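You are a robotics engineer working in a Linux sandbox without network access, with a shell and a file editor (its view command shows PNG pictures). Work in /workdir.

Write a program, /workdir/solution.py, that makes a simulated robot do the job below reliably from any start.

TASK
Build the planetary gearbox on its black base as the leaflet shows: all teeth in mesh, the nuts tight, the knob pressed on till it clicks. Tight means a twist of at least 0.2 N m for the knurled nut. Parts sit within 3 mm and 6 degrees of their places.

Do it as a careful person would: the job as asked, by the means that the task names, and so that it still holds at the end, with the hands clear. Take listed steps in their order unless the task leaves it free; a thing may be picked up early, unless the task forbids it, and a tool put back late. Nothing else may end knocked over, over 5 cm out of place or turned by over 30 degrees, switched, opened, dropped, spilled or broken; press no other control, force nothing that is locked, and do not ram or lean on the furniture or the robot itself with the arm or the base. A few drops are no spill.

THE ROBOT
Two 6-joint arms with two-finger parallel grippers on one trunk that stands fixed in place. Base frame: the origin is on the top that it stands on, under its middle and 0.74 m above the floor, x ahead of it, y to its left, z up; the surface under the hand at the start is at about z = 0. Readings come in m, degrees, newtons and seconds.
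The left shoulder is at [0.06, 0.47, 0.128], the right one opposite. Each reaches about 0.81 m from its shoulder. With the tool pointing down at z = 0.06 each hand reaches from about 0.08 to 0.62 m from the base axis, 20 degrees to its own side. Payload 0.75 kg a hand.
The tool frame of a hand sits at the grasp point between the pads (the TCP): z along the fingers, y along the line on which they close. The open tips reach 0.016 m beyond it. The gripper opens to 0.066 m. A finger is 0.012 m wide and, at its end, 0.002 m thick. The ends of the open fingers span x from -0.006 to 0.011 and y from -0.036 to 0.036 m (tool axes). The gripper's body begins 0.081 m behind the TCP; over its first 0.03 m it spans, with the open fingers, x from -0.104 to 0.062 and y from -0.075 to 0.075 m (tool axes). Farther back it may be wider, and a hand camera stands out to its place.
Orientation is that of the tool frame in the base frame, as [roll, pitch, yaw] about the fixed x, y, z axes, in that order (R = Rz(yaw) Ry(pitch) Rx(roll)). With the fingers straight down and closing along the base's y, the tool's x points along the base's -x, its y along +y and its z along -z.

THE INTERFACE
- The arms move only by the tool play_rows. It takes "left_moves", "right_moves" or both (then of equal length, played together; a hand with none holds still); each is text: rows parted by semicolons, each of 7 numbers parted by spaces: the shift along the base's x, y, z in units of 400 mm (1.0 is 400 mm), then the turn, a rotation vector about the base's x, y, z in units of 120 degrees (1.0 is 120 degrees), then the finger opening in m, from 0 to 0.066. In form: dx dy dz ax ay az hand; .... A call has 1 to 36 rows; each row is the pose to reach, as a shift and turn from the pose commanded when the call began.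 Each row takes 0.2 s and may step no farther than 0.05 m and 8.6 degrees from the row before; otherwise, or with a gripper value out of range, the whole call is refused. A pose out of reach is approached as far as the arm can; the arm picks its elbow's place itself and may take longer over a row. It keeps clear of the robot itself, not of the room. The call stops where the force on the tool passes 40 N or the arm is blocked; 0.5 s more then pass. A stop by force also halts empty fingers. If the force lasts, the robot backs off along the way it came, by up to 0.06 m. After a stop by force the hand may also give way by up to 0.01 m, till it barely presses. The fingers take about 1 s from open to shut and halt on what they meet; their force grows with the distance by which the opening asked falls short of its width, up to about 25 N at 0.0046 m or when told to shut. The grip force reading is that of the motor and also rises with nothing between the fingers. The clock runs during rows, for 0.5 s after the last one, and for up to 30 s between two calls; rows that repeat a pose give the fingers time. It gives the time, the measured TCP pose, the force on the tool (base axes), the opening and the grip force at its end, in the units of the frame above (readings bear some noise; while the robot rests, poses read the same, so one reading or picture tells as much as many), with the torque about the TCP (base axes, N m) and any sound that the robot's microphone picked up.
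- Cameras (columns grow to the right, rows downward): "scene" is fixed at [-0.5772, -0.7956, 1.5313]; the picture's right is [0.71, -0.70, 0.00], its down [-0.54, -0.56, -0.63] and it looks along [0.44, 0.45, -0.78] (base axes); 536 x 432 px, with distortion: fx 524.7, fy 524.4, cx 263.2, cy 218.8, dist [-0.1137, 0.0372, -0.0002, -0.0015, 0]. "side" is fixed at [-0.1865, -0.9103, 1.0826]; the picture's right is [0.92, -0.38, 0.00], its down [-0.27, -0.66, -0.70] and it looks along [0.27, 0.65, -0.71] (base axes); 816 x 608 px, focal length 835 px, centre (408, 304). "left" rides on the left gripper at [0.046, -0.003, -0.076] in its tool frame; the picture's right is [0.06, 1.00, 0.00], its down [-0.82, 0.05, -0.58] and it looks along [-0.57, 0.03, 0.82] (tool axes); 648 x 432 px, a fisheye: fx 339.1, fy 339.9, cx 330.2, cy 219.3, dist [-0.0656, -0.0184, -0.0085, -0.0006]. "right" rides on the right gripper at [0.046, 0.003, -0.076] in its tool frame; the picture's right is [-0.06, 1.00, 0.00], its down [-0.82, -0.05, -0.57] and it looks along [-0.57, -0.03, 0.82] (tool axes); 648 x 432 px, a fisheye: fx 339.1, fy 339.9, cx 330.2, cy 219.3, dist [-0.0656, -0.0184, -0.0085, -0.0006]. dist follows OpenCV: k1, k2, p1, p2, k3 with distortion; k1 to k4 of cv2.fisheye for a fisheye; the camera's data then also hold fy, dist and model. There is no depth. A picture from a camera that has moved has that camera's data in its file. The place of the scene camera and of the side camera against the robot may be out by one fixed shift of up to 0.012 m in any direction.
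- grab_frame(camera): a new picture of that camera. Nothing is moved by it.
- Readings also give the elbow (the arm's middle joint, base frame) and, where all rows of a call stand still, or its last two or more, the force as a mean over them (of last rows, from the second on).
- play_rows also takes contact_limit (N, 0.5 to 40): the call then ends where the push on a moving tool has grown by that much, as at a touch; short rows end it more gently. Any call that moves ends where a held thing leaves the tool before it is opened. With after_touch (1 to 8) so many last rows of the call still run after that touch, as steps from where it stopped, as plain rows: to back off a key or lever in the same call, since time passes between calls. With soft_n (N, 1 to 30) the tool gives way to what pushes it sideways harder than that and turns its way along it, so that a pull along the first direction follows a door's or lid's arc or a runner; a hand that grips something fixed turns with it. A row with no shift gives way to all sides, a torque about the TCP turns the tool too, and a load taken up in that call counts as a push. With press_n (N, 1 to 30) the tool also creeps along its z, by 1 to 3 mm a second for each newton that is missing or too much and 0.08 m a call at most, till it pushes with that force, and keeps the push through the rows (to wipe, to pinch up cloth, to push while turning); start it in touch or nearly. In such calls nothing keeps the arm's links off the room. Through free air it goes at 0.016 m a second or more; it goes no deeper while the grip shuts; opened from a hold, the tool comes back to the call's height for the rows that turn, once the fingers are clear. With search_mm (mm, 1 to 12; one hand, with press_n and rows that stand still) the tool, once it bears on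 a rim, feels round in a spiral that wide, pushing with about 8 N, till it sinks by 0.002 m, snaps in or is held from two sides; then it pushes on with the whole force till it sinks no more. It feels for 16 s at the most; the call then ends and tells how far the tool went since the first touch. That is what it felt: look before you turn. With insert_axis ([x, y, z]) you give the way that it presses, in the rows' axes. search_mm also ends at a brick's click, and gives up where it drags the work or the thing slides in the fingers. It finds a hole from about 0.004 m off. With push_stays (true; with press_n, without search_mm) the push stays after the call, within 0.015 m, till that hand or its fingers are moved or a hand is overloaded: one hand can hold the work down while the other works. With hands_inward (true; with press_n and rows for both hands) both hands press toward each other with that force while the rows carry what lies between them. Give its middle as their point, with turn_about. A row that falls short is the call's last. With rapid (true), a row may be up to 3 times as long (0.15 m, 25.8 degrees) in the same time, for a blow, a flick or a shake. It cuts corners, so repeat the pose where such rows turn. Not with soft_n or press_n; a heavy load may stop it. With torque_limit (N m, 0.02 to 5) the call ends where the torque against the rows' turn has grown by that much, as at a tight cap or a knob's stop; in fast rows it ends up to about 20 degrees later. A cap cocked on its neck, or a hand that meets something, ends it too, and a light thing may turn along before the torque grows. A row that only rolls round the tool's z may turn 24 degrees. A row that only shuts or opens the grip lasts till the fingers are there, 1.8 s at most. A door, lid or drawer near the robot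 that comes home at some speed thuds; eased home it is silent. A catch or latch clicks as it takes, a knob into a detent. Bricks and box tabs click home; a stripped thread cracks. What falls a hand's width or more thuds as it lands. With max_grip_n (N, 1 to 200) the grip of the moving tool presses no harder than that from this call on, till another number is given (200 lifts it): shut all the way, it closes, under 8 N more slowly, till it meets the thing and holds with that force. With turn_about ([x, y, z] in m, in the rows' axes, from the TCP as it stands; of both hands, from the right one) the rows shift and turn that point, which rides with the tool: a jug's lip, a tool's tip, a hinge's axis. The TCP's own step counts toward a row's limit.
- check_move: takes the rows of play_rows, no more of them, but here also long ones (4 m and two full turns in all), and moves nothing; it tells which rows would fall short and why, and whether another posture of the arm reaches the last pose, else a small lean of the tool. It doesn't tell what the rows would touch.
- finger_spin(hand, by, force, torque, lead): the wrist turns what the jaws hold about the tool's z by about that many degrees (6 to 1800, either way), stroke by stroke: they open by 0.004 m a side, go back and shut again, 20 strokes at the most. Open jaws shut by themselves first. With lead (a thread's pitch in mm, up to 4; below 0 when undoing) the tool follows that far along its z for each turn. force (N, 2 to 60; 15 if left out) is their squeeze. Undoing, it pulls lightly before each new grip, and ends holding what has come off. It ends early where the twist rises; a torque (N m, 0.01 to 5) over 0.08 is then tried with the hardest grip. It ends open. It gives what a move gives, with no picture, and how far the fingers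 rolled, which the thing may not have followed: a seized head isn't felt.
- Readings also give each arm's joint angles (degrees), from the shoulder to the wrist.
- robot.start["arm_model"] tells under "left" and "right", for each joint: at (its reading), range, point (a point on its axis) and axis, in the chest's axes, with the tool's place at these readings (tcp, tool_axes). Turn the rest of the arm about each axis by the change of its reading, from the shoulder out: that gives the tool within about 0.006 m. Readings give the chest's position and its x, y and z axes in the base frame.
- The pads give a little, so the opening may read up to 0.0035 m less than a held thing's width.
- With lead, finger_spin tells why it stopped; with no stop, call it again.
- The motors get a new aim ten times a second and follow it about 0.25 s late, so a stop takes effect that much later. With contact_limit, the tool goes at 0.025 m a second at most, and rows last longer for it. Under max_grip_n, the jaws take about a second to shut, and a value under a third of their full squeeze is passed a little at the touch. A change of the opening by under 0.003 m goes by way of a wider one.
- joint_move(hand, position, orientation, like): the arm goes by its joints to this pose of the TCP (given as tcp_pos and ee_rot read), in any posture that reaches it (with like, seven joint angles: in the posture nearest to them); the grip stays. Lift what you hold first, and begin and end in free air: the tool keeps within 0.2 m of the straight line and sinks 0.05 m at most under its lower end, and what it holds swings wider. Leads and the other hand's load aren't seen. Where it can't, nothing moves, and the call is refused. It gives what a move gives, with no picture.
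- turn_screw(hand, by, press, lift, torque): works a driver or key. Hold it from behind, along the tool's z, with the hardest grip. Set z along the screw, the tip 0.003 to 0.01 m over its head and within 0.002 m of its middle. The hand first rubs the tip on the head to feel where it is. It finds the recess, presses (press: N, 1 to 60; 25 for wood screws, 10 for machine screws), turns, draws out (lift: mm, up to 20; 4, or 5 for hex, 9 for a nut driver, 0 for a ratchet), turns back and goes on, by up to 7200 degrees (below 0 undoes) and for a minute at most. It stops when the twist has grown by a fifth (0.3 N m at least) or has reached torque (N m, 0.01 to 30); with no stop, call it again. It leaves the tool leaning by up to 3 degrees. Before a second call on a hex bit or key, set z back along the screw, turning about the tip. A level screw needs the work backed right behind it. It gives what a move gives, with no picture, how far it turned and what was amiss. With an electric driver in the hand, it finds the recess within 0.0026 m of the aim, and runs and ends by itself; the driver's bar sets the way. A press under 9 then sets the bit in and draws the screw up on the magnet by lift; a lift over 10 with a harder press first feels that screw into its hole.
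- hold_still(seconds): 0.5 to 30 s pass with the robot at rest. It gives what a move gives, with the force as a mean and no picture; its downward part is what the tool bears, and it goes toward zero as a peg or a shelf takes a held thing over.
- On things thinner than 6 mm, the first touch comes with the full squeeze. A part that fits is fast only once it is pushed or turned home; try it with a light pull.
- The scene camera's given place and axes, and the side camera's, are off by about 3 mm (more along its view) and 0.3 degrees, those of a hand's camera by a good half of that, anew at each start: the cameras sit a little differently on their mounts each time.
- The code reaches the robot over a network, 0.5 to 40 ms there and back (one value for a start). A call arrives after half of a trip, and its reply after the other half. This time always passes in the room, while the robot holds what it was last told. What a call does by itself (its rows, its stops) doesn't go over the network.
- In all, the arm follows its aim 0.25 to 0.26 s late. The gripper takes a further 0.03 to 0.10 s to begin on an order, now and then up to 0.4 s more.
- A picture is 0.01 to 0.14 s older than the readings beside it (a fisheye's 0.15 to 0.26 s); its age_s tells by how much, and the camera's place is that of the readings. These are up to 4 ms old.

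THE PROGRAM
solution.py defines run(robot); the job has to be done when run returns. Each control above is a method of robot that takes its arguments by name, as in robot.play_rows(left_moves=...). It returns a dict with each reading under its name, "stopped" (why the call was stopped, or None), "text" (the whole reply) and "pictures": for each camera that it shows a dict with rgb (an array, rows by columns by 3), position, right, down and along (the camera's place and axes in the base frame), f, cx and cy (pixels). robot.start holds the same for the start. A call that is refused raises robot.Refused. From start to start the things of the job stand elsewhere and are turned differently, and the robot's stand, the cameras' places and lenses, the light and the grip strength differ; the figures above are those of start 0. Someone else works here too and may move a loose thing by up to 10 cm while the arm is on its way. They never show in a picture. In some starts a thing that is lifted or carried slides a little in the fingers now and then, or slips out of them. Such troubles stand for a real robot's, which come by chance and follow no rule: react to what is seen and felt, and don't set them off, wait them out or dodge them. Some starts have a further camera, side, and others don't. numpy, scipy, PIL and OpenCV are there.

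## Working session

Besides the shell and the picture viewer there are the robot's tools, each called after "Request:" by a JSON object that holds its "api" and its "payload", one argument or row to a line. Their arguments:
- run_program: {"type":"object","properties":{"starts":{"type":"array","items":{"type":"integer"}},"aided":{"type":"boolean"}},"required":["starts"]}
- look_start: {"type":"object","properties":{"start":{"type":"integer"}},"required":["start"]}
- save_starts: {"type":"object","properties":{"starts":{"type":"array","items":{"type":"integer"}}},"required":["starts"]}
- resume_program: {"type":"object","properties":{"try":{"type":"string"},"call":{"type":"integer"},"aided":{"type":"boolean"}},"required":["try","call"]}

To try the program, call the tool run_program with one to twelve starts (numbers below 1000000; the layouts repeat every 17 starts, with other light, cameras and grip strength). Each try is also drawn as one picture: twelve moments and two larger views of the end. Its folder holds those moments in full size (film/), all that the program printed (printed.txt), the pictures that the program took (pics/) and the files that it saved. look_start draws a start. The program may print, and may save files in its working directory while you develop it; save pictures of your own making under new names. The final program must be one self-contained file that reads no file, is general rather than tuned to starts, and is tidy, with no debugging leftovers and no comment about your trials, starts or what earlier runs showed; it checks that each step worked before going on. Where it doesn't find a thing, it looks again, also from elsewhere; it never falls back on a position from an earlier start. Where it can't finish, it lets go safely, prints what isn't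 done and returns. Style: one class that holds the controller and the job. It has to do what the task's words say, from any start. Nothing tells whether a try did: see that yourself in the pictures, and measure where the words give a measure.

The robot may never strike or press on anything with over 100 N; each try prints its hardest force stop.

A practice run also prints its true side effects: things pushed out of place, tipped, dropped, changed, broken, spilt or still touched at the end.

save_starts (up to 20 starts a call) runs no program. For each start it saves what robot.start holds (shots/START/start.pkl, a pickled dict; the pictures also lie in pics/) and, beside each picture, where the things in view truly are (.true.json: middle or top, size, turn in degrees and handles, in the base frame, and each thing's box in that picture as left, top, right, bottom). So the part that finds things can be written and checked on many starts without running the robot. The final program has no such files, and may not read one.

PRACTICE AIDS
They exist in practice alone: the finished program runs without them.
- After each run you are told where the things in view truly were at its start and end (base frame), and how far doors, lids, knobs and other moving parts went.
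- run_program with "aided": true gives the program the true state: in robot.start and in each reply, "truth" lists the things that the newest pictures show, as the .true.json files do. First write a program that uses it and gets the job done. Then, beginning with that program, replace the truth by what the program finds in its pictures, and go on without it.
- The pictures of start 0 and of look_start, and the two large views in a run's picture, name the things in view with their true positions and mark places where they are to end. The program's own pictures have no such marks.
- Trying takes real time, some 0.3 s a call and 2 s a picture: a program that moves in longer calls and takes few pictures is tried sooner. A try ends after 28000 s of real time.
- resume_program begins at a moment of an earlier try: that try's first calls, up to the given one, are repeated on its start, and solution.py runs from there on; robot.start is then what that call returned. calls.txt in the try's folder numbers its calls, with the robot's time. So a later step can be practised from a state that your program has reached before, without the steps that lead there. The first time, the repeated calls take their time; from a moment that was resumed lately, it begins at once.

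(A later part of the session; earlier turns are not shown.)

```bash
cd /workdir && wc -l src/*.py && cat build.sh && cat src/6_class.py
```

```text
  169 src/1_geometry.py
  231 src/2_models.py
  229 src/3_vision.py
  174 src/4_survey.py
   51 src/5_clearance.py
  755 src/6_class.py
 1609 total
#!/bin/bash
# ./build.sh [dev [extra.py]]
cd /workdir; cat src/[0-9]_*.py > solution.py
if [ "$1" = dev ]; then cat dev/hooks.py $2 >> solution.py; fi
python -c "import ast;ast.parse(open('/workdir/solution.py').read())"; date
# ---------------------------------------------------------------- the robot and its job

# Places to look from, as heading toward the other arm, radius from the shoulder, height, lean.
BASE_OUTLOOKS = [(70, 0.33, 0.27, 0), (52, 0.36, 0.27, 0), (35, 0.28, 0.28, 10), (88, 0.25, 0.27, 10)]
TABLE_OUTLOOKS = [(105, 0.2, 0.26, 5), (90, 0.17, 0.24, -20), (45, 0.2, 0.24, -20),
                  (0, 0.2, 0.24, -20), (0, 0.25, 0.28, 10), (30, 0.28, 0.28, 10)]
PARKED = (0, 0.22, 0.25, 0)

# How far a fit may stray from what is expected: mm along and degrees about the part's axes.
STACK_SPREAD = (3, 3, 3, 1, 1, 1)
ROTOR_SPREAD = (0.3, 0.3, 0.3, 0.3, 0.3, 5)
SEATED_SPREAD = (0.1, 0.1, 3, 0.5, 0.5, 5)
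HELD_SPREAD = (1, 0.5, 0.05, 0.1, 0.2, 3)  # in the tool's axes
SLID_SPREAD = (3, 1, 3, 2, 8, 3)  # with z along the camera's line of sight
SMALL_SLID_SPREAD = (3, 1, 0.12, 0.5, 8, 3)  # a small part's picture does not tell its distance

LEAFLET = ["bush", "output carrier", "ring", *["planet"] * 3, "middle carrier", "ring",
           *["planet"] * 3, "sun", "cover", *["nut"] * 3, "knob"]
STUD_TOP = 100 * MM
SNUG, TIGHT = 0.15, 0.3  # twist on a nut, N m
STEEPEST = rad([-50, 40])  # the leans at which the hand still clears the table


class GearboxBuilder:
    """Moves the arms, keeps track of the parts and does the leaflet's steps in order."""

    def __init__(self, robot):
        self.robot = robot
        self.reading = robot.start
        self.arms = [Bag(name=name, shoulder=shoulder, error=np.zeros(6), opening=OPEN, held=None)
                     for name, shoulder in SHOULDERS.items()]
        self.base = None
        self.room = Bag(heights=np.full(GRID_X.shape, -1, "f4"))
        self.loose = []  # parts on the table, with poses in the robot's frame
        self.built = []  # parts in the gearbox, with poses in the frame of its base
        self.rotor = []  # of these, the topmost carrier and the gears on it
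        self.clicked = False

    # ------------------------------------------------------------ moving

    def read_pose(self, arm):
        turn = Rotation.from_euler("xyz", self.reading[f"{arm.name}_ee_rot"], degrees=True)
        return pose(turn.as_matrix(), self.reading[f"{arm.name}_tcp_pos"])

    def joints(self, arm):
        return backward(SHOULDERS[arm.name], self.read_pose(arm)) + arm.error

    def tool(self, arm):
        return forward(arm.shoulder, self.joints(arm))

    def gap(self, arm):
        return self.reading[f"{arm.name}_opening"]

    def slack(self, arm):
        """How far the joints' aims lead them, as far as friction accounts for it."""
        return np.clip(arm.aim - self.joints(arm), -STICTION, STICTION)

    def push(self, arm):
        """How far the tool is aimed into what it touches; a millimetre is about a newton."""
        q = self.joints(arm)
        return (jacobian(arm.shoulder, q) @ (arm.aim - q - self.slack(arm)))[:3]

    def take_over(self, arm):
        """Orders the pose that the arm reads, so that its command is known from here on."""
        self.forget_lead(arm)
        self.reading = self.robot.joint_move(hand=arm.name,
                                             position=self.reading[f"{arm.name}_tcp_pos"],
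                                             orientation=self.reading[f"{arm.name}_ee_rot"])

    def forget_lead(self, arm):
        arm.aim = self.joints(arm)
        arm.command = arm.aim - arm.error

    def send(self, arm, moves, change, **options):
        """Plays rows that change the joints' aim by so much; False where they were cut short."""
        rows = [np.r_[move[:3] / 0.4, move[3:] / rad(120), arm.opening] for move in moves]
        text = ";".join(" ".join(f"{value:.6f}" for value in row) for row in rows)
        self.reading = self.robot.play_rows(**{f"{arm.name}_moves": text}, **options)
        arm.aim, arm.command = arm.aim + change, arm.command + change
        self.clicked |= any(sound in self.reading["text"] for sound in ("click", "snap"))
        cut_short = self.reading["stopped"] or "out of reach" in self.reading["text"]
        if cut_short:
            self.forget_lead(arm)
        self.check_grip(arm)
        return not cut_short

    def check_grip(self, arm):
        if arm.held and self.gap(arm) < (arm.held.width - 6) * MM:
            kind, arm.held = arm.held.kind, None
            raise InterruptedError(f"the {kind} is not between the fingers")

    def play(self, arm, aims):
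        """Takes the joints' aims through the given ones, in rows of an allowed length."""
        path = np.clip(np.array(aims) - arm.aim + arm.command, JOINT_LOW - rad(8), JOINT_HIGH + rad(4))
        poses = [forward(arm.shoulder, arm.command)]
        for last, q in zip([arm.command, *path], path):
            step = twist(poses[-1], forward(arm.shoulder, q))
            count = 1 + int(max(norm(step[:3]) / 0.049, norm(step[3:]) / rad(8.3)))
            poses += [forward(arm.shoulder, each) for each in np.linspace(last, q, count + 1)[1:]]
        return self.send(arm, [twist(poses[0], each) for each in poses[1:]], path[-1] - arm.command)

    def roll(self, arm, opening, angle, step=23, **options):
        """Sets the fingers, then rolls the hand about its own axis."""
        self.play(arm, [arm.aim - self.slack(arm)])
        arm.opening = opening
        axis = forward(arm.shoulder, arm.command)[:3, 2]
        angles = np.linspace(0, angle, 2 + int(abs(deg(angle)) / step))
        return self.send(arm, [np.r_[0, 0, 0, axis * each] for each in angles],
                         np.eye(6)[5] * angle, **options)

    def follow(self, arm, route, speed=1.0, touching=False):
        """Moves through joint waypoints, easing in and out, with each aim set past the friction.

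        In free air, a lead beyond the friction is an error of the reckoning and is forgotten.
        """
        here, slack = self.joints(arm), self.slack(arm)
        if not touching:
            arm.aim = here + slack
        push = arm.aim - here - slack
        fine = np.vstack([np.linspace(a, b, 7)[:-1] for a, b in zip([here, *route], route)]
                         + [route[-1]])
        poses = [forward(arm.shoulder, q) for q in fine]
        steps = np.array([twist(a, b) for a, b in zip(poses, poses[1:])])
        way = np.r_[0, np.cumsum(np.maximum(norm(steps[:, :3], axis=1) / 0.042,
                                            norm(steps[:, 3:], axis=1) / rad(7.4)) + 1e-9)]
        pace = np.r_[0.3, np.ones(int(way[-1] / speed + 0.3)), 0.6, 0.25]
        marks = np.cumsum(pace) / pace.sum() * way[-1]
        path = np.array([np.interp(marks, way, column) for column in fine.T]).T
        aims = []
        for last, q in zip([here, *path], path):
            heading = np.clip((q - last) / rad(0.04), -1, 1)
            slack = slack + heading * STICTION - abs(heading) * slack
            aims.append(q + slack + push)
        return all(self.play(arm, piece) for piece in np.array_split(aims, 1 + len(aims) // 23))

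    def glide(self, arm, goal, speed=0.5, touching=False):
        """Moves the tool along a straight line."""
        here = self.tool(arm)
        move = twist(here, goal)
        count = 1 + int(norm(move[:3]) / 0.01)
        route = [backward(arm.shoulder, pose(rot_exp(t * move[3:]) @ here[:3, :3],
                                             here[:3, 3] + t * move[:3]))
                 for t in np.arange(1, count + 1) / count]
        route = np.clip(route, JOINT_LOW - rad(6), JOINT_HIGH + rad(3))
        return self.follow(arm, route, speed, touching)

    def home_in(self, arm, goal, across, height):
        """Corrects until the fingertips are within so many mm of the goal's; False if far off."""
        halts = 0
        for attempt in range(9):
            miss = twist(self.tool(arm) @ pose(position=TIP), goal @ pose(position=TIP))
            if attempt == 8 or halts == 2 or (
                    norm(miss[:2]) < across * MM and abs(miss[2]) < height * MM
                    and norm(miss[3:]) < rad(0.4 + 0.4 * across)):
                break
            halts += not self.glide(arm, goal, 0.3)
        return norm(miss[:2]) < (across + 4) * MM and abs(miss[2]) < (height + 7) * MM

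    def settle(self, arm, goal, across, height):
        if not self.home_in(arm, goal, across, height):
            raise InterruptedError(f"the {arm.name} hand does not get to its place")

    def fingers(self, arm, opening):
        arm.opening = min(opening, OPEN)
        self.send(arm, np.zeros((2, 6)), 0)

    def bodies(self, but=None):
        """Everything known on the table, as (kind, pose in the robot's frame)."""
        if self.base is None:
            return []
        return ([("base", self.base)]
                + [(part.kind, self.base @ part.pose) for part in self.built if part is not but]
                + [(part.kind, part.pose) for part in self.loose if part is not but])

    def swing(self, arm, goal):
        """Takes the tool to a pose in free air, by a wider way where the first is barred."""
        for detour in range(3):
            if self.follow(arm, self.route(arm, goal, detour), 1 - 0.3 * detour):
                return
        raise InterruptedError(f"the way of the {arm.name} hand is barred")

    def route(self, arm, goal, detour):
        """Joint waypoints of the roomiest of a few ways to a pose."""
        maps = obstacle_maps(self.room.heights, self.bodies())
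        points = hand_points(self.gap(arm))
        if arm.held:
            points = np.vstack([points, carry(arm.held.pose, SHAPES[arm.held.kind].point[::3])])
        start, end = self.joints(arm), backward(arm.shoulder, goal)

        def lifted(q, height):
            return backward(arm.shoulder, raised(forward(arm.shoulder, q), height))

        def drawn_in(q, radius):
            place = np.r_[arm.shoulder[:2] + radius * unit(q[0]), 0.19 + 0.02 * detour]
            return np.r_[backward(arm.shoulder, tool_pose(place, q[0]))[:5], q[5]]

        def cost(route):
            path = np.vstack([np.linspace(a, b, 3 + int(deg(abs(b - a).max()) / 3))[1:]
                              for a, b in zip([start] + route, route)])[:-1]
            costs = [crowding(maps, carry(forward(arm.shoulder, q), points)) for q in path]
            return max(costs) + 3 * np.mean(costs) + 1000 * (min(map(joint_margin, path)) < -0.1)

        routes = [[end]] + [[via(start, size), via(end, size), end] for via, size in
                            ((lifted, 0.03), (lifted, 0.07), (drawn_in, 0.36), (drawn_in, 0.22))]
        routes = routes[2 * detour:]
        return routes[0] if cost(routes[0]) <= 3 else min(routes, key=cost)

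    def go_to_outlook(self, arm, outlook):
        heading, radius, height, lean = outlook
        heading = -np.sign(arm.shoulder[1]) * rad(heading)
        place = np.r_[arm.shoulder[:2] + radius * unit(heading), height]
        if norm(self.tool(arm)[:3, 3] - place) > 0.03:
            self.swing(arm, tool_pose(place, heading, rad(lean)))

    def make_way_for(self, arm):
        for other in self.arms:
            if other is not arm:
                self.go_to_outlook(other, PARKED)

    # ------------------------------------------------------------ seeing

    def snap(self, arm):
        self.reading = self.robot.hold_still(seconds=0.5)
        picture = self.robot.grab_frame(camera=arm.name)["pictures"][arm.name]
        return Bag(arm=arm, picture=picture, joints=self.joints(arm) - arm.error,
                   opening=self.gap(arm))

    def view_of(self, shot):
        arm = shot.arm
        return make_view(shot.picture, forward(arm.shoulder, shot.joints + arm.error), arm.mount,
                         shot.opening)

    def look(self, arm):
        view = self.view_of(self.snap(arm))
        self.check_grip(arm)
        return view

    def get_bearings(self):
        """Finds the cameras' mounts, the base, the arms' errors, the room and the parts."""
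        for arm in self.arms:
            picture = self.robot.grab_frame(camera=arm.name)["pictures"][arm.name]
            told = inverse(self.read_pose(arm)) @ camera_pose(picture)
            fitted = fit_mount(picture, told, OPEN)
            arm.mount = fitted.pose if fitted.quality > 0.5 else told
            self.take_over(arm)
        shots, sightings = [], []
        for arm in self.arms:
            self.make_way_for(arm)
            seen = []
            for outlook in BASE_OUTLOOKS:
                self.go_to_outlook(arm, outlook)
                shots.append(self.snap(arm))
                view = self.view_of(shots[-1])
                found = find_base(view)
                if found.quality > 0.42:
                    seen.append((arm.name, shots[-1].joints, inverse(view.tool) @ found.pose))
                if len(seen) == 2:
                    break
            if not seen:
                raise RuntimeError(f"the {arm.name} camera does not find the base")
            sightings += seen
            for outlook in TABLE_OUTLOOKS:
                self.go_to_outlook(arm, outlook)
                shots.append(self.snap(arm))
        self.base, errors = fit_arm_errors(sightings)
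        for arm in self.arms:
            arm.error, arm.shoulder = errors[arm.name][:6], arm.shoulder + errors[arm.name][6:]
            arm.aim, arm.base = arm.aim + arm.error, self.base
        views = [self.view_of(shot) for shot in shots]
        self.room = measure_room(table_map(views), self.base)
        self.loose = self.parts_in(views, None)

    def parts_in(self, views, lost):
        """The loose parts that the views show beside the gearbox."""
        hull = carry(self.base, plate(0, self.headroom() - 0.02, circle(0.07)).corners.reshape(-1, 3))
        for view in views if self.built else []:
            cv2.fillConvexPoly(view.clear, cv2.convexHull(pixels_of(view, hull).astype("i4")), 0)
        return spot_parts(views, table_map(views), self.room, lost)

    def look_for(self, arm, kind):
        """Notes the parts of a kind that this hand's camera shows."""
        for part in self.parts_in([self.look(arm)], kind):
            if (part.kind == kind and part.quality > 0.4
                    and not any(overlap(part, known) for known in self.loose)):
                self.loose.append(part)

    def hunt(self, kind):
        """The loose parts of a kind; where none is known, the whole table is searched again."""
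        for shift in 0, 15, -15:
            if any(part.kind == kind for part in self.loose):
                break
            views = []
            for arm, (heading, *rest) in product(self.arms, BASE_OUTLOOKS + TABLE_OUTLOOKS):
< truncated lines 307-463 >
...             for each in (tool, again)) - 1000 * min(spare, 0.06), tool))
        if not options:
            raise RuntimeError(f"there is no room to put the {held.kind} down")
        return min(options, key=lambda option: option[0])[1]

    def headroom(self):
        """The height at which a part's foot passes over the gearbox."""
        return 0.014 + max([STUD_TOP] + [part.pose[2, 3] + SHAPES[part.kind].height
                                         for part in self.built])

    # ------------------------------------------------------------ handling

    def pick(self, arm, part, grip, width):
        """Takes a part from the table, measuring it afresh on the way down."""
        self.make_way_for(arm)
        arm.opening = min(OPEN, (width + GRIPS[part.kind].room) * MM)
        self.swing(arm, raised(part.pose @ grip, 0.075))
        for height, reach in (0.04, 40), (0, 12):
            planned = part.pose @ grip
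            self.settle(arm, raised(planned, height), 2.5, 6 if height else 2.5)
            if not self.sight_loose(self.look(arm), part, reach):
                self.loose = [other for other in self.loose if other is not part]
                raise InterruptedError(f"the {part.kind} is not where it was")
            if not near(planned, part.pose @ grip, 0.015):
                raise InterruptedError(f"the {part.kind} has moved")
        self.grasp(arm, part, grip, width)
        self.rise(arm, 0.05)
        self.sight_held(arm, self.look(arm))

    def grasp(self, arm, part, grip, width):
        self.settle(arm, part.pose @ grip, 1, 1.2)
        held = Bag(kind=part.kind, pose=inverse(self.tool(arm)) @ part.pose, width=width)
        held.pose[1, 3] = inverse(grip)[1, 3]
        self.loose = [other for other in self.loose if other is not part]
        self.fingers(arm, (width - 10) * MM)
        arm.held = held
        self.check_grip(arm)

    def let_go(self, arm):
        """Lifts the hand clear, after standing what it holds in the open, as upright as it can."""
        try:
            if arm.held:
                self.rise(arm, self.headroom() - (self.tool(arm) @ arm.held.pose)[2, 3])
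                tool = self.open_place(arm)
                self.swing(arm, raised(tool, 0.06))
                self.home_in(arm, raised(tool, 8 * MM), 3, 3)
                self.glide(arm, tool, 0.2)
                self.fingers(arm, self.gap(arm) + 13 * MM)
        except InterruptedError:
            if arm.held:
                raise
        self.release(arm)

    def ease(self, arm):
        """Takes back what the aim has been pushed beyond the hand's place."""
        if norm(self.push(arm)) > MM:
            self.play(arm, np.linspace(arm.aim, self.joints(arm) + self.slack(arm), 3)[1:])

    def lower(self, arm, goal, entry, rest):
        """Lowers the held part toward the tool pose goal, feeling its way with a light push.

        The part meets its seat entry above the goal, and is to stop rest above it.
        """
        point = arm.held.pose[:3, 3]
        foot = pose(position=carry(goal, point))
        probe, stalls = np.eye(4), 0
        for _ in range(45):
            *aside, left = carry(self.tool(arm), point) - foot[:3, 3]
            if left < rest + MM or stalls > 8:
                break
            touching, inside = left < entry + 1.5 * MM, left < entry - 5 * MM
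            spare = (9 if inside else 5) * MM + touching * self.push(arm)[2]
            step = np.clip(spare, 0, min(left - rest, (7 if inside else 3) * MM))
            if spare < 1.5 * MM:
                stalls += 1
                probe = upright(*(0.6 + 0.15 * stalls) * MM * unit(2.4 * stalls), 0,
                                0.6 * MM / SHAPES[arm.held.kind].radius * np.sin(1.7 * stalls))
            elif inside:
                probe = upright(*0.5 * np.array(aside))
            elif left > entry + 8 * MM:
                step = left - entry - 5 * MM
            if not self.glide(arm, raised(foot @ probe @ inverse(foot) @ goal, left - step), 0.2,
                              touching):
                break
        self.ease(arm)

    def carry_over(self, arm, step):
        """Brings the held part over the seat that suits the way it is held; gives that seat."""
        grip = inverse(arm.held.pose)
        cost, seat = self.best_seat(arm, step, step.seats(), grip,
                                    obstacle_maps(self.room.heights, self.bodies()))
        if cost > BLOCKED:
            raise InterruptedError(f"the {step.kind} sits badly in the fingers")
        self.swing(arm, raised(arm.base @ seat @ grip, self.headroom() - seat[2, 3]))
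        return seat

    def insert(self, arm, step, seat):
        """Lines the held part up with a seat and lowers it till it is well in; gives the seat."""
        held, maps = arm.held, obstacle_maps(self.room.heights, self.bodies())
        entry = step.rim - seat[2, 3]
        lowered, attempts = False, 0
        for _ in range(11):
            view = self.look(arm)
            self.sight_held(arm, view)
            self.sight_stack(arm, view)
            seat = nearest(step.seats(), seat)
            goal = arm.base @ seat @ inverse(held.pose)
            off = inverse(arm.base @ seat) @ view.tool @ held.pose
            tips = carry(inverse(held.pose), hand_points(self.gap(arm)))[:, 2].min()
            rest = step.rest + np.clip(GRIPS[step.kind].height * MM - tips, 0, 2 * MM)
            enough = min(rest + (3 if attempts < 2 else 9) * MM, entry - 4.7 * MM)
            if lowered and off[2, 3] < enough and tilt_of(off) < rad(7) and norm(off[:2, 3]) < 3 * MM:
                return seat
            if lowered:
                self.rise(arm, entry + 9 * MM - off[2, 3])
                lowered = False
            elif self.best_seat(arm, step, [seat], inverse(held.pose), maps)[0] > 2 * BLOCKED:
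                break
            elif off[2, 3] > entry + 0.022 or norm(off[:2, 3]) > 5 * MM or tilt_of(off) > rad(4):
                self.settle(arm, raised(goal, max(off[2, 3] - 2 * MM, entry + 0.01)), 2.5, 4)
                self.settle(arm, raised(goal, entry + 0.011), 2, 4)
            else:
                self.lower(arm, goal, entry, rest)
                lowered, attempts = True, attempts + 1
        raise InterruptedError(f"the {step.kind} does not go in")

    def nut_stance(self, arm, nut, angle, height):
        """The tool's pose round a nut, leaning only as far as the arm's reach makes it."""
        tips = carry(arm.base @ nut.pose, (0, 0, height))
        heading = np.arctan2(*(tips - arm.shoulder)[1::-1])
        for lean in rad(np.arange(16)):
            tool = tool_pose(tips, heading, lean) @ upright(yaw=angle) @ pose(position=-NUT_TIP)
            if backward(arm.shoulder, tool)[2] > rad(41):
                break
        return tool

    def screw(self, arm, nut):
        """Runs a nut down its stud, stroke by stroke; True once it has twice borne the full twist."""
        self.make_way_for(arm)
        self.swing(arm, self.nut_stance(arm, nut, 0, 0.045))
        leaning, stops = self.nut_stance(arm, nut, 0, 0.01)[2, 2] > -np.cos(rad(3.5)), 0
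        for _ in range(36):
            span = rad(100 if stops or leaning else 300)
            self.fingers(arm, 40 * MM)
            self.home_in(arm, self.nut_stance(arm, nut, self.joints(arm)[5], 0.03), 4, 8)
            self.roll(arm, 40 * MM, -span / 2 - self.joints(arm)[5])
            self.home_in(arm, self.nut_stance(arm, nut, -span / 2, 0.03), 2.5, 8)
            proud = np.clip(self.inspect(arm, nut)[2, 3], 0, 8 * MM)
            if not self.home_in(arm, self.nut_stance(arm, nut, -span / 2, 7 * MM + proud / 2), 1.5, 2):
                continue
            turned = self.roll(arm, 16 * MM, span, 3 if stops else 23 if proud > 2 * MM else 10,
                               torque_limit=TIGHT if stops else SNUG)
            resisted = not turned and "torque grew" in self.reading["text"] and self.gap(arm) > 21 * MM
            stops = stops + 1 if resisted and proud < 3 * MM else 0
            if stops == 3:
                return True
        return False

    def press(self, arm):
        """Pushes down harder and harder; True once a click is heard."""
        for _ in range(6):
            if self.clicked or not self.glide(arm, raised(self.tool(arm), -6 * MM), 0.2, True):
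                break
        self.ease(arm)
        return self.clicked

    def rise(self, arm, height):
        if height > 0:
            self.glide(arm, raised(self.tool(arm), height), 0.3)

    def release(self, arm):
        arm.held = None
        self.fingers(arm, self.gap(arm) + 5 * MM)
        self.rise(arm, max(0.03, self.headroom() + 0.01 - carry(self.tool(arm), TIP)[2]))
        self.fingers(arm, OPEN)

    def inspect(self, arm, part):
        """Measures the part just put in; gives its pose in the frame of its seat."""
        for _ in range(3):
            view = self.look(arm)
            self.sight_stack(arm, view)
            seat, screens = arm.base @ part.pose, self.screens(arm, view, [part])
            found = max((refine(view, alone(part.kind), seat @ upright(z=z), SEATED_SPREAD, screens)
                         for z in (0, 0.004, 0.008, 0.012)), key=lambda fit: fit.quality)
            if found.quality > 0.28:
                return inverse(seat) @ found.pose
            self.rise(arm, 0.015)
        raise InterruptedError(f"the {part.kind} is not in its seat")

    def mount(self, arm, step, grip):
        """Puts the held part in and makes it fast; takes hold again where it stands proud."""
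        seat, built, rotor = self.carry_over(arm, step), self.built, self.rotor
        gear = step.kind in ("planet", "sun")
        self.clicked = False
        for attempt in range(3):
            part = Bag(kind=step.kind, pose=self.insert(arm, step, seat))
            if step.kind == "nut":
                self.release(arm)
                arm = min((arm, *self.arms), key=lambda each: max(
                    0.55, norm((self.base @ part.pose)[:2, 3] - each.shoulder[:2])))
                fast = self.screw(arm, part)
            else:
                fast = step.kind != "knob" or self.press(arm)
            self.built = built + [part]
            self.rotor = [part] if "carrier" in step.kind else rotor + [part] * gear
            home = False
            try:
                self.release(arm)
                off = self.inspect(arm, part)
                home = fast and off[2, 3] < (5.5 if gear else 3.5) * MM
            finally:
                if not home:
                    self.built, self.rotor, seat = built, rotor, part.pose
            if home:
                if step.kind in ("ring", "cover"):
                    part.pose = part.pose @ upright(*off[:2, 3], 0, yaw_of(off))
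                return part
            if step.kind == "nut" or attempt == 2:
                break
            part.pose = arm.base @ seat @ off
            self.fingers(arm, (GRIPS[step.kind].width + 7) * MM)
            self.settle(arm, raised(part.pose @ grip, 0.02), 1.5, 4)
            self.grasp(arm, part, grip, GRIPS[step.kind].width)
        raise RuntimeError(f"the {step.kind} does not come home")

    def fit_part(self, kind, places, rim, rest=1 * MM):
        """Puts a part of a kind into one of places().

        It meets a rim at the given height, and is let go with rest still to sink.
        """
        step = Bag(kind=kind, rim=rim, rest=rest,
                   seats=lambda: [seat for place in places() for seat in alike(kind, place)])
        failed = []
        while len(failed) < 14:
            way = self.plan(step, self.hunt(kind), failed)
            try:
                self.pick(way.arm, way.part, way.grip, way.width)
                if way.direct:
                    return self.mount(way.arm, step, way.grip)
            except InterruptedError as hitch:
                print(f"Trying again: {hitch}.")
            failed.append(way)
            self.let_go(way.arm)
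            self.look_for(way.arm, kind)
        raise RuntimeError(f"the {kind} could not be put in")

    # ------------------------------------------------------------ the leaflet

    def build_stage(self, carrier, floor, level):
        """Adds a ring on the floor and three planets at the level; gives the place of their sun."""
        ring = self.fit_part("ring", lambda: [upright(z=floor)], STUD_TOP)
        gap = yaw_of(ring.pose) + rad(5)

        def free_pins():
            pins = carry(carrier.pose, np.c_[PINS * MM, np.zeros(3)])[:, :2] - ring.pose[:2, 3]
            radii = norm(pins, axis=1)[:, None]
            pins = ring.pose[:2, 3] + pins / radii * np.clip(radii - 0.2 * MM, 29.6 * MM, 30.6 * MM)
            return [upright(*pin, level, 3 * gap - 2 * yaw_of(carrier.pose)) for pin in pins
                    if all(norm(pin - part.pose[:2, 3]) > 0.012 for part in self.rotor)]

        for _ in range(3):
            self.fit_part("planet", free_pins, level + 17 * MM, floor + 12.7 * MM - level)
        return lambda: upright(*carrier.pose[:2, 3] / 2, level,
                               4 * yaw_of(carrier.pose) - 3 * gap + rad(15))

    def build(self):
        def between_studs(place):
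            return [place @ upright(yaw=rad(30) * np.round(2 - yaw_of(place) / rad(30)))]

        def free_studs():
            return [upright(*stud, 84 * MM) for stud in STUDS * MM
                    if all(norm(stud - part.pose[:2, 3]) > 0.012 for part in self.built)]

        self.get_bearings()
        self.fit_part("bush", lambda: [upright(z=16 * MM)], 30 * MM, 5 * MM)
        carrier = self.fit_part("output carrier", lambda: between_studs(upright(z=17.5 * MM)),
                                32 * MM, 2 * MM)
        sun_place = self.build_stage(carrier, 30 * MM, 37 * MM)
        carrier = self.fit_part("middle carrier", lambda: between_studs(sun_place()), 53 * MM)
        sun_place = self.build_stage(carrier, 54 * MM, 59.3 * MM)
        self.fit_part("sun", lambda: [sun_place()], 76 * MM)
        self.rotor = []
        self.fit_part("cover", lambda: [upright(z=78 * MM)], 111 * MM)
        for _ in range(3):
            self.fit_part("nut", free_studs, STUD_TOP - MM, 6 * MM)
        self.fit_part("knob", lambda: [upright(z=97 * MM)], 110 * MM, 4 * MM)

    def stand_down(self):
        """Puts down what is still held and takes both hands clear."""
        for arm in self.arms:
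            if arm.held or self.tool(arm)[2, 3] < self.headroom():
                self.let_go(arm)
            self.go_to_outlook(arm, PARKED)

    def work(self):
        for job in self.build, self.stand_down:
            try:
                job()
            except (RuntimeError, InterruptedError, self.robot.Refused) as trouble:
                print(f"Stopped: {trouble}.")
        left = LEAFLET[len(self.built):]
        print(f"Not fitted: {', '.join(left)}." if left else "The gearbox is built.")


def run(robot):
    GearboxBuilder(robot).work()
```

```bash
cd /workdir && cat dev/hooks.py && ls dev
```

```text
# ---- dev hooks
import time as _time, traceback as _tb, pickle as _pk, os as _os, copy as _copy
cv2.setNumThreads(1)
np.set_printoptions(suppress=True, linewidth=200, formatter={'float_kind': lambda x: '%.1f' % x})
_LOG = open('dev.txt', 'w', buffering=1); _os.makedirs('v', exist_ok=True)
_CUR = Bag(n=0, fits=[], depth=0, view=None, best={})
def _log(*a): print(' ' * _CUR.depth, *a, file=_LOG)
def _ls(s): return ' '.join(sorted(p.kind[:2] + ('' if tilt_of(p.pose) < .1 else '@%.0f' % deg(tilt_of(p.pose))) + ('?' if p.quality < .42 else '') for p in s.loose))
def _p(T): return f'{T[:3,3]*1e3}r{deg(rot_log(T[:3,:3]))}'
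def _tw(a, b): t = twist(a, b); return f'{t[:3]*1e3}r{deg(t[3:])}'
_refine0 = refine
def refine(view, bodies, frame, *a, **k):
    f = _refine0(view, bodies, frame, *a, **k); kind = bodies[0][0]
    if view is _CUR.view and f.quality > _CUR.best.get(kind, (0, 0, -1))[2]: _CUR.best[kind] = (kind, f.pose @ bodies[0][1], f.quality, f.support)
    return f
def _q(kind):
    b = _CUR.best.pop(kind, None)
    if b is None: return 'q-'
    _CUR.fits.append(b[:3]); _pk.dump(_CUR.fits, open(f'v/{_CUR.n:03d}f.pkl', 'wb'))
    return f'#{_CUR.n} q{b[2]:.2f}/{b[3]:.0f}'
class _Robot:
    def __init__(s, robot): s.r = robot; s.start = robot.start; s.Refused = robot.Refused; s.calls = 0
    def __getattr__(s, name):
        def f(**k):
            r = getattr(s.r, name)(**k); s.calls += 1
            x = [l for l in r['text'].split('\n') if l.strip() and not l.startswith(('t:', 'left_', 'right_', 'chest', 'left joints', 'right joints')) and 'stops so far' not in l]
            if name not in ('grab_frame', 'hold_still') and (x or r['stopped']) or 'heard' in r['text']: _log('!!', name, r.get('t'), ' | '.join(x).replace('; the commanded pose is now the measured one', '').replace(', approached as far as the arm can', '').replace(' (the readings are from after the stop)', ''))
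            return r
        return f
class Dev(GearboxBuilder):
    ctx = ''; goal = None
    def play(s, arm, aims, **o):
        r = super().play(arm, aims, **o)
        if s.ctx in ('lower',) and arm.held: _log('.', (carry(s.tool(arm), arm.held.pose[:3, 3]) - carry(s.goal, arm.held.pose[:3, 3])) * 1e3, 'p', s.push(arm) * 1e3, 'F', np.array(s.reading[arm.name + '_force']))
        return r
    def lower(s, arm, goal, *a, **k):
        s.goal = goal; return super().lower(arm, goal, *a, **k)
    def look(s, arm):
        shot = s.snap(arm); v = s.view_of(shot); _CUR.n += 1; _CUR.fits = []; _CUR.view = v; _CUR.best = {}
        pic = {**shot.picture, 'rgb': cv2.imencode('.png', shot.picture['rgb'])[1]}
        _pk.dump(dict(picture=pic, tool=v.tool, mount=arm.mount, opening=shot.opening, hand=arm.name, base=s.base, arm=arm, built=s.built, rotor=s.rotor, loose=s.loose, held=arm.held, truth=s.reading.get('truth')), open(f'v/{_CUR.n:03d}.pkl', 'wb'))
        s.check_grip(arm); return v
    def dump(s):
        _pk.dump({k: v for k, v in vars(s).items() if k not in ('robot', 'reading')}, open(f'v/state{s.robot.calls:04d}.pkl', 'wb'))
def _wrap(name, after=lambda s, r, *a, **k: r, quiet=False, before=None):
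    f = getattr(Dev, name, None)
    if f is None: return
    def g(s, *a, **k):
        if not quiet: _log(f'{name} t={s.reading["t"]:.0f} c={s.robot.calls}', *[x if isinstance(x, str) else getattr(x, 'name', getattr(x, 'kind', '')) for x in a if isinstance(x, (str, Bag))])
        was = before(s, *a, **k) if before else None
        _CUR.depth += not quiet; c = s.robot.calls; old = s.ctx; s.ctx = name
        try: r = f(s, *a, **k)
        except (InterruptedError, RuntimeError) as e:
            if not hasattr(e, 'told'): _log('!!INT', name, s.reading['t'], e)
            e.told = 1; raise
        finally: _CUR.depth -= not quiet; s.ctx = old
        s.was = was; x = after(s, r, *a, **k)
        if x is not None: _log(f'={name}' + (f'[{s.robot.calls-c}]' if s.robot.calls > c else ''), x)
        return r
    setattr(Dev, name, g)
_wrap('get_bearings', lambda s, r: (_p(s.base), [str(deg(a.error)) for a in s.arms], _ls(s)))
_wrap('plan', lambda s, r, *a, **k: r and f'{r.arm.name} cost {r.cost:.0f} from {r.part.pose[:2,3]*1e3} lean {deg(np.arctan2(r.grip[2,0],-r.grip[2,2]))*-1:.0f} q {deg(backward(r.arm.shoulder, r.tool)).astype(int)} tilt{deg(tilt_of(r.part.pose)):.0f} {r.direct}', True)
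_wrap('settle', lambda s, r, arm, goal, ac, h, point=TIP, *a, **k: _tw(goal @ pose(position=point), s.tool(arm) @ pose(position=point)) if ac < 1.1 else None, True)
_wrap('sight_loose', lambda s, r, view, part, *a: f'{_q(part.kind)} {_tw(s.was, part.pose)} z{foot_of(part.kind, part.pose)[2]*1e3:.1f} tilt{deg(tilt_of(part.pose)):.0f}', True, lambda s, view, part, *a: part.pose.copy())
_wrap('sight_held', lambda s, r, arm, view: f'{_q(arm.held.kind)} {_p(pose(position=-PINCH)@arm.held.pose@inverse(s.was)@pose(position=PINCH))} gap {s.gap(arm)*1e3:.1f}', True, lambda s, arm, view: arm.held.pose.copy())
_wrap('sight_stack', lambda s, r, arm, view: f'{_q("base")} {_tw(s.was, arm.base)}' + (f' part {_p(inverse(arm.base)@view.tool@arm.held.pose)[:-1].split("r")[0]} tilt {deg(tilt_of(inverse(arm.base)@view.tool@arm.held.pose)):.1f}' if arm.held else ''), True, lambda s, arm, view: arm.base.copy())
_wrap('sight_rotor', lambda s, r, arm, view: f'{_q(s.rotor[0].kind)} {_p(s.rotor[0].pose)}', True)
_wrap('lower', lambda s, r, *a, **k: None)
_wrap('inspect', lambda s, r, arm, part, *a: f'{_q(part.kind)} {r if np.ndim(r) < 2 else _p(r)}')
_wrap('fingers', lambda s, r, arm, o: f'{o*1e3:.1f} -> {s.gap(arm)*1e3:.1f} {s.reading[arm.name+"_grasp_force"]}N' if o < s.gap(arm) - .002 else None, True)
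_wrap('pick'); _wrap('insert', lambda s, r, *a, **k: r is not None)
_wrap('fit_part', lambda *a, **k: None, False, lambda s, *a, **k: s.dump())
_wrap('let_go'); _wrap('open_place', lambda s, r, arm: f'{r[:3,3]*1e3} lean {deg(lean_for(arm.held.pose)):.0f} q {deg(backward(arm.shoulder, r)).astype(int)}', True); _wrap('carry_over', lambda s, r, arm, *a: deg(s.joints(arm)).astype(int), True); _wrap('hunt', lambda s, r, *a: _ls(s) if s.robot.calls > s.was else None, True, lambda s, *a: s.robot.calls)
_wrap('look_for', lambda s, r, *a: _ls(s), True)
def _main(d): d.work()
def run(robot):
    d = Dev(_Robot(robot)); t0 = _time.time()
    try: _main(d)
    except Exception: _log(_tb.format_exc()); print(_tb.format_exc()[-150:])
    finally: print('built', len(d.built), 'real %.0f cpu %.0f' % (_time.time() - t0, _time.process_time()))
def _truth(s, name, z=.03): return [(x['centre'], x['yaw'], x['tilt']) for x in s.reading.get('truth') or [] if name in x['name'] and x['centre'][2] > z]
_wrap('roll', lambda s, r, arm, o, a, *x, **k: f'{deg(a):.0f} {r} {s.tool(arm)[:3,3]*1e3} ax{deg(s.tool(arm)[:2,2])} q5 {deg(s.joints(arm)[5]):.1f} gap {s.gap(arm)*1e3:.1f} T{s.reading[arm.name+"_wrist_torque"]} F{s.reading[arm.name+"_force"]} {_truth(s,"nut")}', True)
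_wrap('screw'); _wrap('press')
def _resume(d, path):
    vars(d).update(_pk.loads(path))
brief.sh
bundle.py
bundle2.py
crop.py
dims.py
e2.py
e3.py
e4.py
e5.py
e6.py
e7.py
e8.py
ed.py
explib.py
held.py
hooks.py
kin.py
lens.py
lib.py
mont.py
nuts.py
show.py
slides.py
t_dims.py
t_held.py
t_loose.py
t_pins.py
t_plan.py
t_spot.py
util.py
vis.py
x_nut.py
x_reach.py
x_roll.py
```

```bash
cd /workdir && sed -n 290,462p src/6_class.py
```

```text
            if any(part.kind == kind for part in self.loose):
                break
            views = []
            for arm, (heading, *rest) in product(self.arms, BASE_OUTLOOKS + TABLE_OUTLOOKS):
                self.make_way_for(arm)
                self.go_to_outlook(arm, (heading + shift, *rest))
                views.append(self.look(arm))
            self.loose = self.parts_in(views, kind)
        parts = [part for part in self.loose if part.kind == kind]
        if not parts:
            raise RuntimeError(f"no {kind} is to be found")
        return parts

    def sight_loose(self, view, part, reach):
        """Measures a part on the table afresh; False where it is no longer there."""
        others = [body for body in self.bodies(part) if norm(body[1] - part.pose, axis=0)[3] < 0.17]
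        level = upright(*foot_of(part.kind, part.pose), yaw_of(part.pose))
        found = fit_resting(view, part.kind, level, reach, others)
        part.pose, part.quality = nearest(alike(part.kind, found.pose), part.pose), found.quality
        return found.quality > 0.3

    def sight_held(self, arm, view):
        """Measures how the part sits in the fingers; a slide is believed where it fits far better."""
        held, fits = arm.held, []
        free = SLID_SPREAD if SHAPES[held.kind].radius > 25 * MM else SMALL_SLID_SPREAD
        for axes, spread, pivots in (np.eye(3), HELD_SPREAD, [0]), (SIGHT, free, range(-54, 55, 6)):
            pinch = pose(axes, PINCH)
            body = [(held.kind, inverse(pinch) @ held.pose)]
            fit = search(view, body, [view.tool @ pinch @ pose(rot_y(rad(angle))) for angle in pivots],
                         24, spread, tries=4)
            for _ in range(2):
                fit = refine(view, body, fit.pose, spread,
                             prior=pose(fit.pose[:3, :3], carry(view.tool, PINCH)))
            fit.pose = inverse(view.tool) @ fit.pose @ body[0][1]
            fits.append(fit)
        firm, slid = fits
        doubt = 0.07 + 0.15 * abs(twist(held.pose, slid.pose)[4])
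        found = slid if slid.quality > firm.quality + doubt else firm
        if found.quality > 0.2:
            held.pose = found.pose
        return fits

    def sight_stack(self, arm, view):
        """Measures the base's pose as this arm sees it, and how far the gears have turned."""
        fixed = [part for part in self.built if part.kind in ("bush", "ring", "cover")]
        found = search(view, alone("base") + [(part.kind, part.pose) for part in fixed],
                       [arm.base, self.base], 16, STACK_SPREAD, self.screens(arm, view, fixed)[1:])
        if found.quality > 0.25:
            arm.base = found.pose
        if self.rotor:
            self.sight_rotor(arm, view)

    def screens(self, arm, view, but):
        """What may hide these parts of the gearbox: the base, its other parts and a held one."""
        screens = [("base", arm.base)] + [(part.kind, arm.base @ part.pose) for part in self.built
                                          if all(part is not other for other in but)]
        return screens + ([(arm.held.kind, view.tool @ arm.held.pose)] if arm.held else [])

    def sight_rotor(self, arm, view):
        """Follows the topmost carrier and its gears, which turn at a touch."""
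        screens = self.screens(arm, view, self.rotor)
        hub = upright(*self.rotor[0].pose[:3, 3])

        def rolled(angle):
            spin = {"planet": -3 * angle, "sun": 3 * angle}
            return [(part.kind, inverse(hub) @ part.pose @ upright(yaw=spin.get(part.kind, 0)))
                    for part in self.rotor]

        def best(angles):
            slid = [(slide(view, rolled(angle), frame, 2, screens)[0], angle, frame) for angle in angles
                    for frame in [arm.base @ upright(z=hub[2, 3], yaw=angle)]]
            return max((refine(view, rolled(angle), frame, ROTOR_SPREAD, screens)
                        for _, angle, frame in sorted(slid, key=lambda entry: -entry[0])[:2]),
                       key=lambda fit: fit.quality)

        found = best(rad(np.arange(-6, 7, 2)))
        if found.quality < 0.35:
            found = best(rad(np.arange(-60, 61, 2)))
        if found.quality > 0.3 and found.support > 60:
            moved = inverse(arm.base) @ found.pose
            for part, (_, at) in zip(self.rotor, rolled(yaw_of(moved))):
                part.pose = upright(*moved[:2, 3], hub[2, 3], yaw_of(moved)) @ at

    # ------------------------------------------------------------ planning

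    def stance_cost(self, arm, tool, rise, points, maps):
        """The cost of working at a tool pose and of rising straight up from it."""
        cost = max(posture_cost(backward(arm.shoulder, raised(tool, z)) - arm.error)
                   for z in (0, rise))
        return cost if cost > BLOCKED else cost + crowding(maps, carry(tool, points))

    def best_seat(self, arm, step, seats, grip, maps):
        """The cost of the seat that is easiest to serve with this grip, and that seat."""
        points, costs = hand_points((GRIPS[step.kind].width + 4) * MM), []
        tips = points[:, 2] > -0.01
        gearbox = self.bodies()[:1 + len(self.built)]
        for seat in seats:
            tool = raised(self.base @ seat @ grip, step.rest)
            cost = self.stance_cost(arm, tool, self.headroom() - seat[2, 3], points[~tips], maps)
            costs.append(cost + (cost < BLOCKED and tip_crowding(gearbox, carry(tool, points[tips]))))
        return min(costs), seats[np.argmin(costs)]

    def grips_for(self, step):
        """Ways to hold a part, the best first: direct ones suit its seat, others right it."""
        maps, options = obstacle_maps(self.room.heights, self.bodies()), []
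        spec = GRIPS[step.kind]
        for arm, angle, side, lean in product(self.arms, spec.angles,
                                              (1, -1) if LOOKS[step.kind].period == 120 else (1,),
                                              (0, 8, -8, 16, -16, 24, -24, 32)):
            grip = grip_pose(step.kind, rad(angle), side, rad(lean))
            cost, _ = self.best_seat(arm, step, step.seats(), grip, maps)
            options.append(Bag(arm=arm, grip=grip, width=spec.width, direct=cost < DETOUR,
                               cost=min(cost, DETOUR) + 0.45 * abs(lean) + 0.1 * lean, fallen=False))
        for arm, heading, lean in product(self.arms, (0, pi) if step.kind in FALLS else (),
                                          rad(np.arange(-180, 180, 5))):
            options.append(Bag(arm=arm, grip=righting_grip(step.kind, heading, lean),
                               width=FALLS[step.kind].width, direct=False, fallen=True,
                               cost=50 * abs(lean - np.clip(lean, *STEEPEST)) + 10 * abs(lean)))
        return sorted(options, key=lambda option: option.cost)

    def plan(self, step, parts, failed):
        """The easiest way to take one of the parts toward a seat, unlike the ways that failed."""
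        best, options = Bag(cost=np.inf), self.grips_for(step)
        for part in parts:
            maps = obstacle_maps(self.room.heights, self.bodies(part))
            for option in options:
                if option.cost > best.cost or option.fallen != (tilt_of(part.pose) > 0.1):
                    continue
                points = hand_points((option.width + GRIPS[step.kind].room) * MM)
                for start in alike(step.kind, part.pose):
                    tool = start @ option.grip
                    if tool[2, 2] > -0.6 or abs(tool[2, 1]) > 0.3:
                        continue
                    cost = (option.cost + self.stance_cost(option.arm, tool, 0.06, points, maps)
                            + 100 * max(0, 0.64 + tool[2, :3] @ SIGHT[:, 2]) + 30 * abs(tool[2, 1])
                            + 500 * max(0, 0.42 - part.quality)
                            + 40 * sum(near(way.tool, tool, 0.02) for way in failed))
                    if cost < best.cost:
                        best = Bag(**{**vars(option), "cost": cost}, part=part, tool=tool)
        if best.cost > BLOCKED:
            raise RuntimeError(f"the {step.kind} cannot be reached")
        best.part.pose = best.tool @ inverse(best.grip)
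        return best

    def open_place(self, arm):
        """A tool pose that has the held part on the table, with room to take hold of it again."""
        held, maps = arm.held, obstacle_maps(self.room.heights, self.bodies())
        room = cv2.distanceTransform((self.room.free & (maps[0] < 0)).astype("u1"), cv2.DIST_L2, 5)
        lean = np.clip(lean_for(held.pose), *STEEPEST)
        next_lean = -0.7 * lean * (abs(lean_for(held.pose) - lean) > 0.3)
        points, options = hand_points(OPEN), []
        for heading, radius in product(rad(np.arange(-100, 101, 3)), np.arange(0.2, 0.52, 0.02)):
            place = np.r_[arm.shoulder[:2] + radius * unit(heading), 0]
            spare = lookup(room, cells_of(place)) * CELL - SHAPES[held.kind].radius
            for turn in rad(np.arange(-135, 136, 45)) if spare > 0.012 else ():
                tool = tool_pose((0, 0, 0), heading + turn, lean)
                tool[:3, 3] = place - foot_of(held.kind, tool @ held.pose)
                tool = raised(tool, max(0, 2 * MM - carry(tool, points)[:, 2].min()))
                again = tool_pose(place + [0, 0, 0.024], heading + turn, next_lean)
                options.append((sum(self.stance_cost(arm, each, 0.06, points, maps)
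                                    for each in (tool, again)) - 1000 * min(spare, 0.06), tool))
        if not options:
            raise RuntimeError(f"there is no room to put the {held.kind} down")
        return min(options, key=lambda option: option[0])[1]

    def headroom(self):
        """The height at which a part's foot passes over the gearbox."""
        return 0.014 + max([STUD_TOP] + [part.pose[2, 3] + SHAPES[part.kind].height
                                         for part in self.built])

    # ------------------------------------------------------------ handling

    def pick(self, arm, part, grip, width):
```

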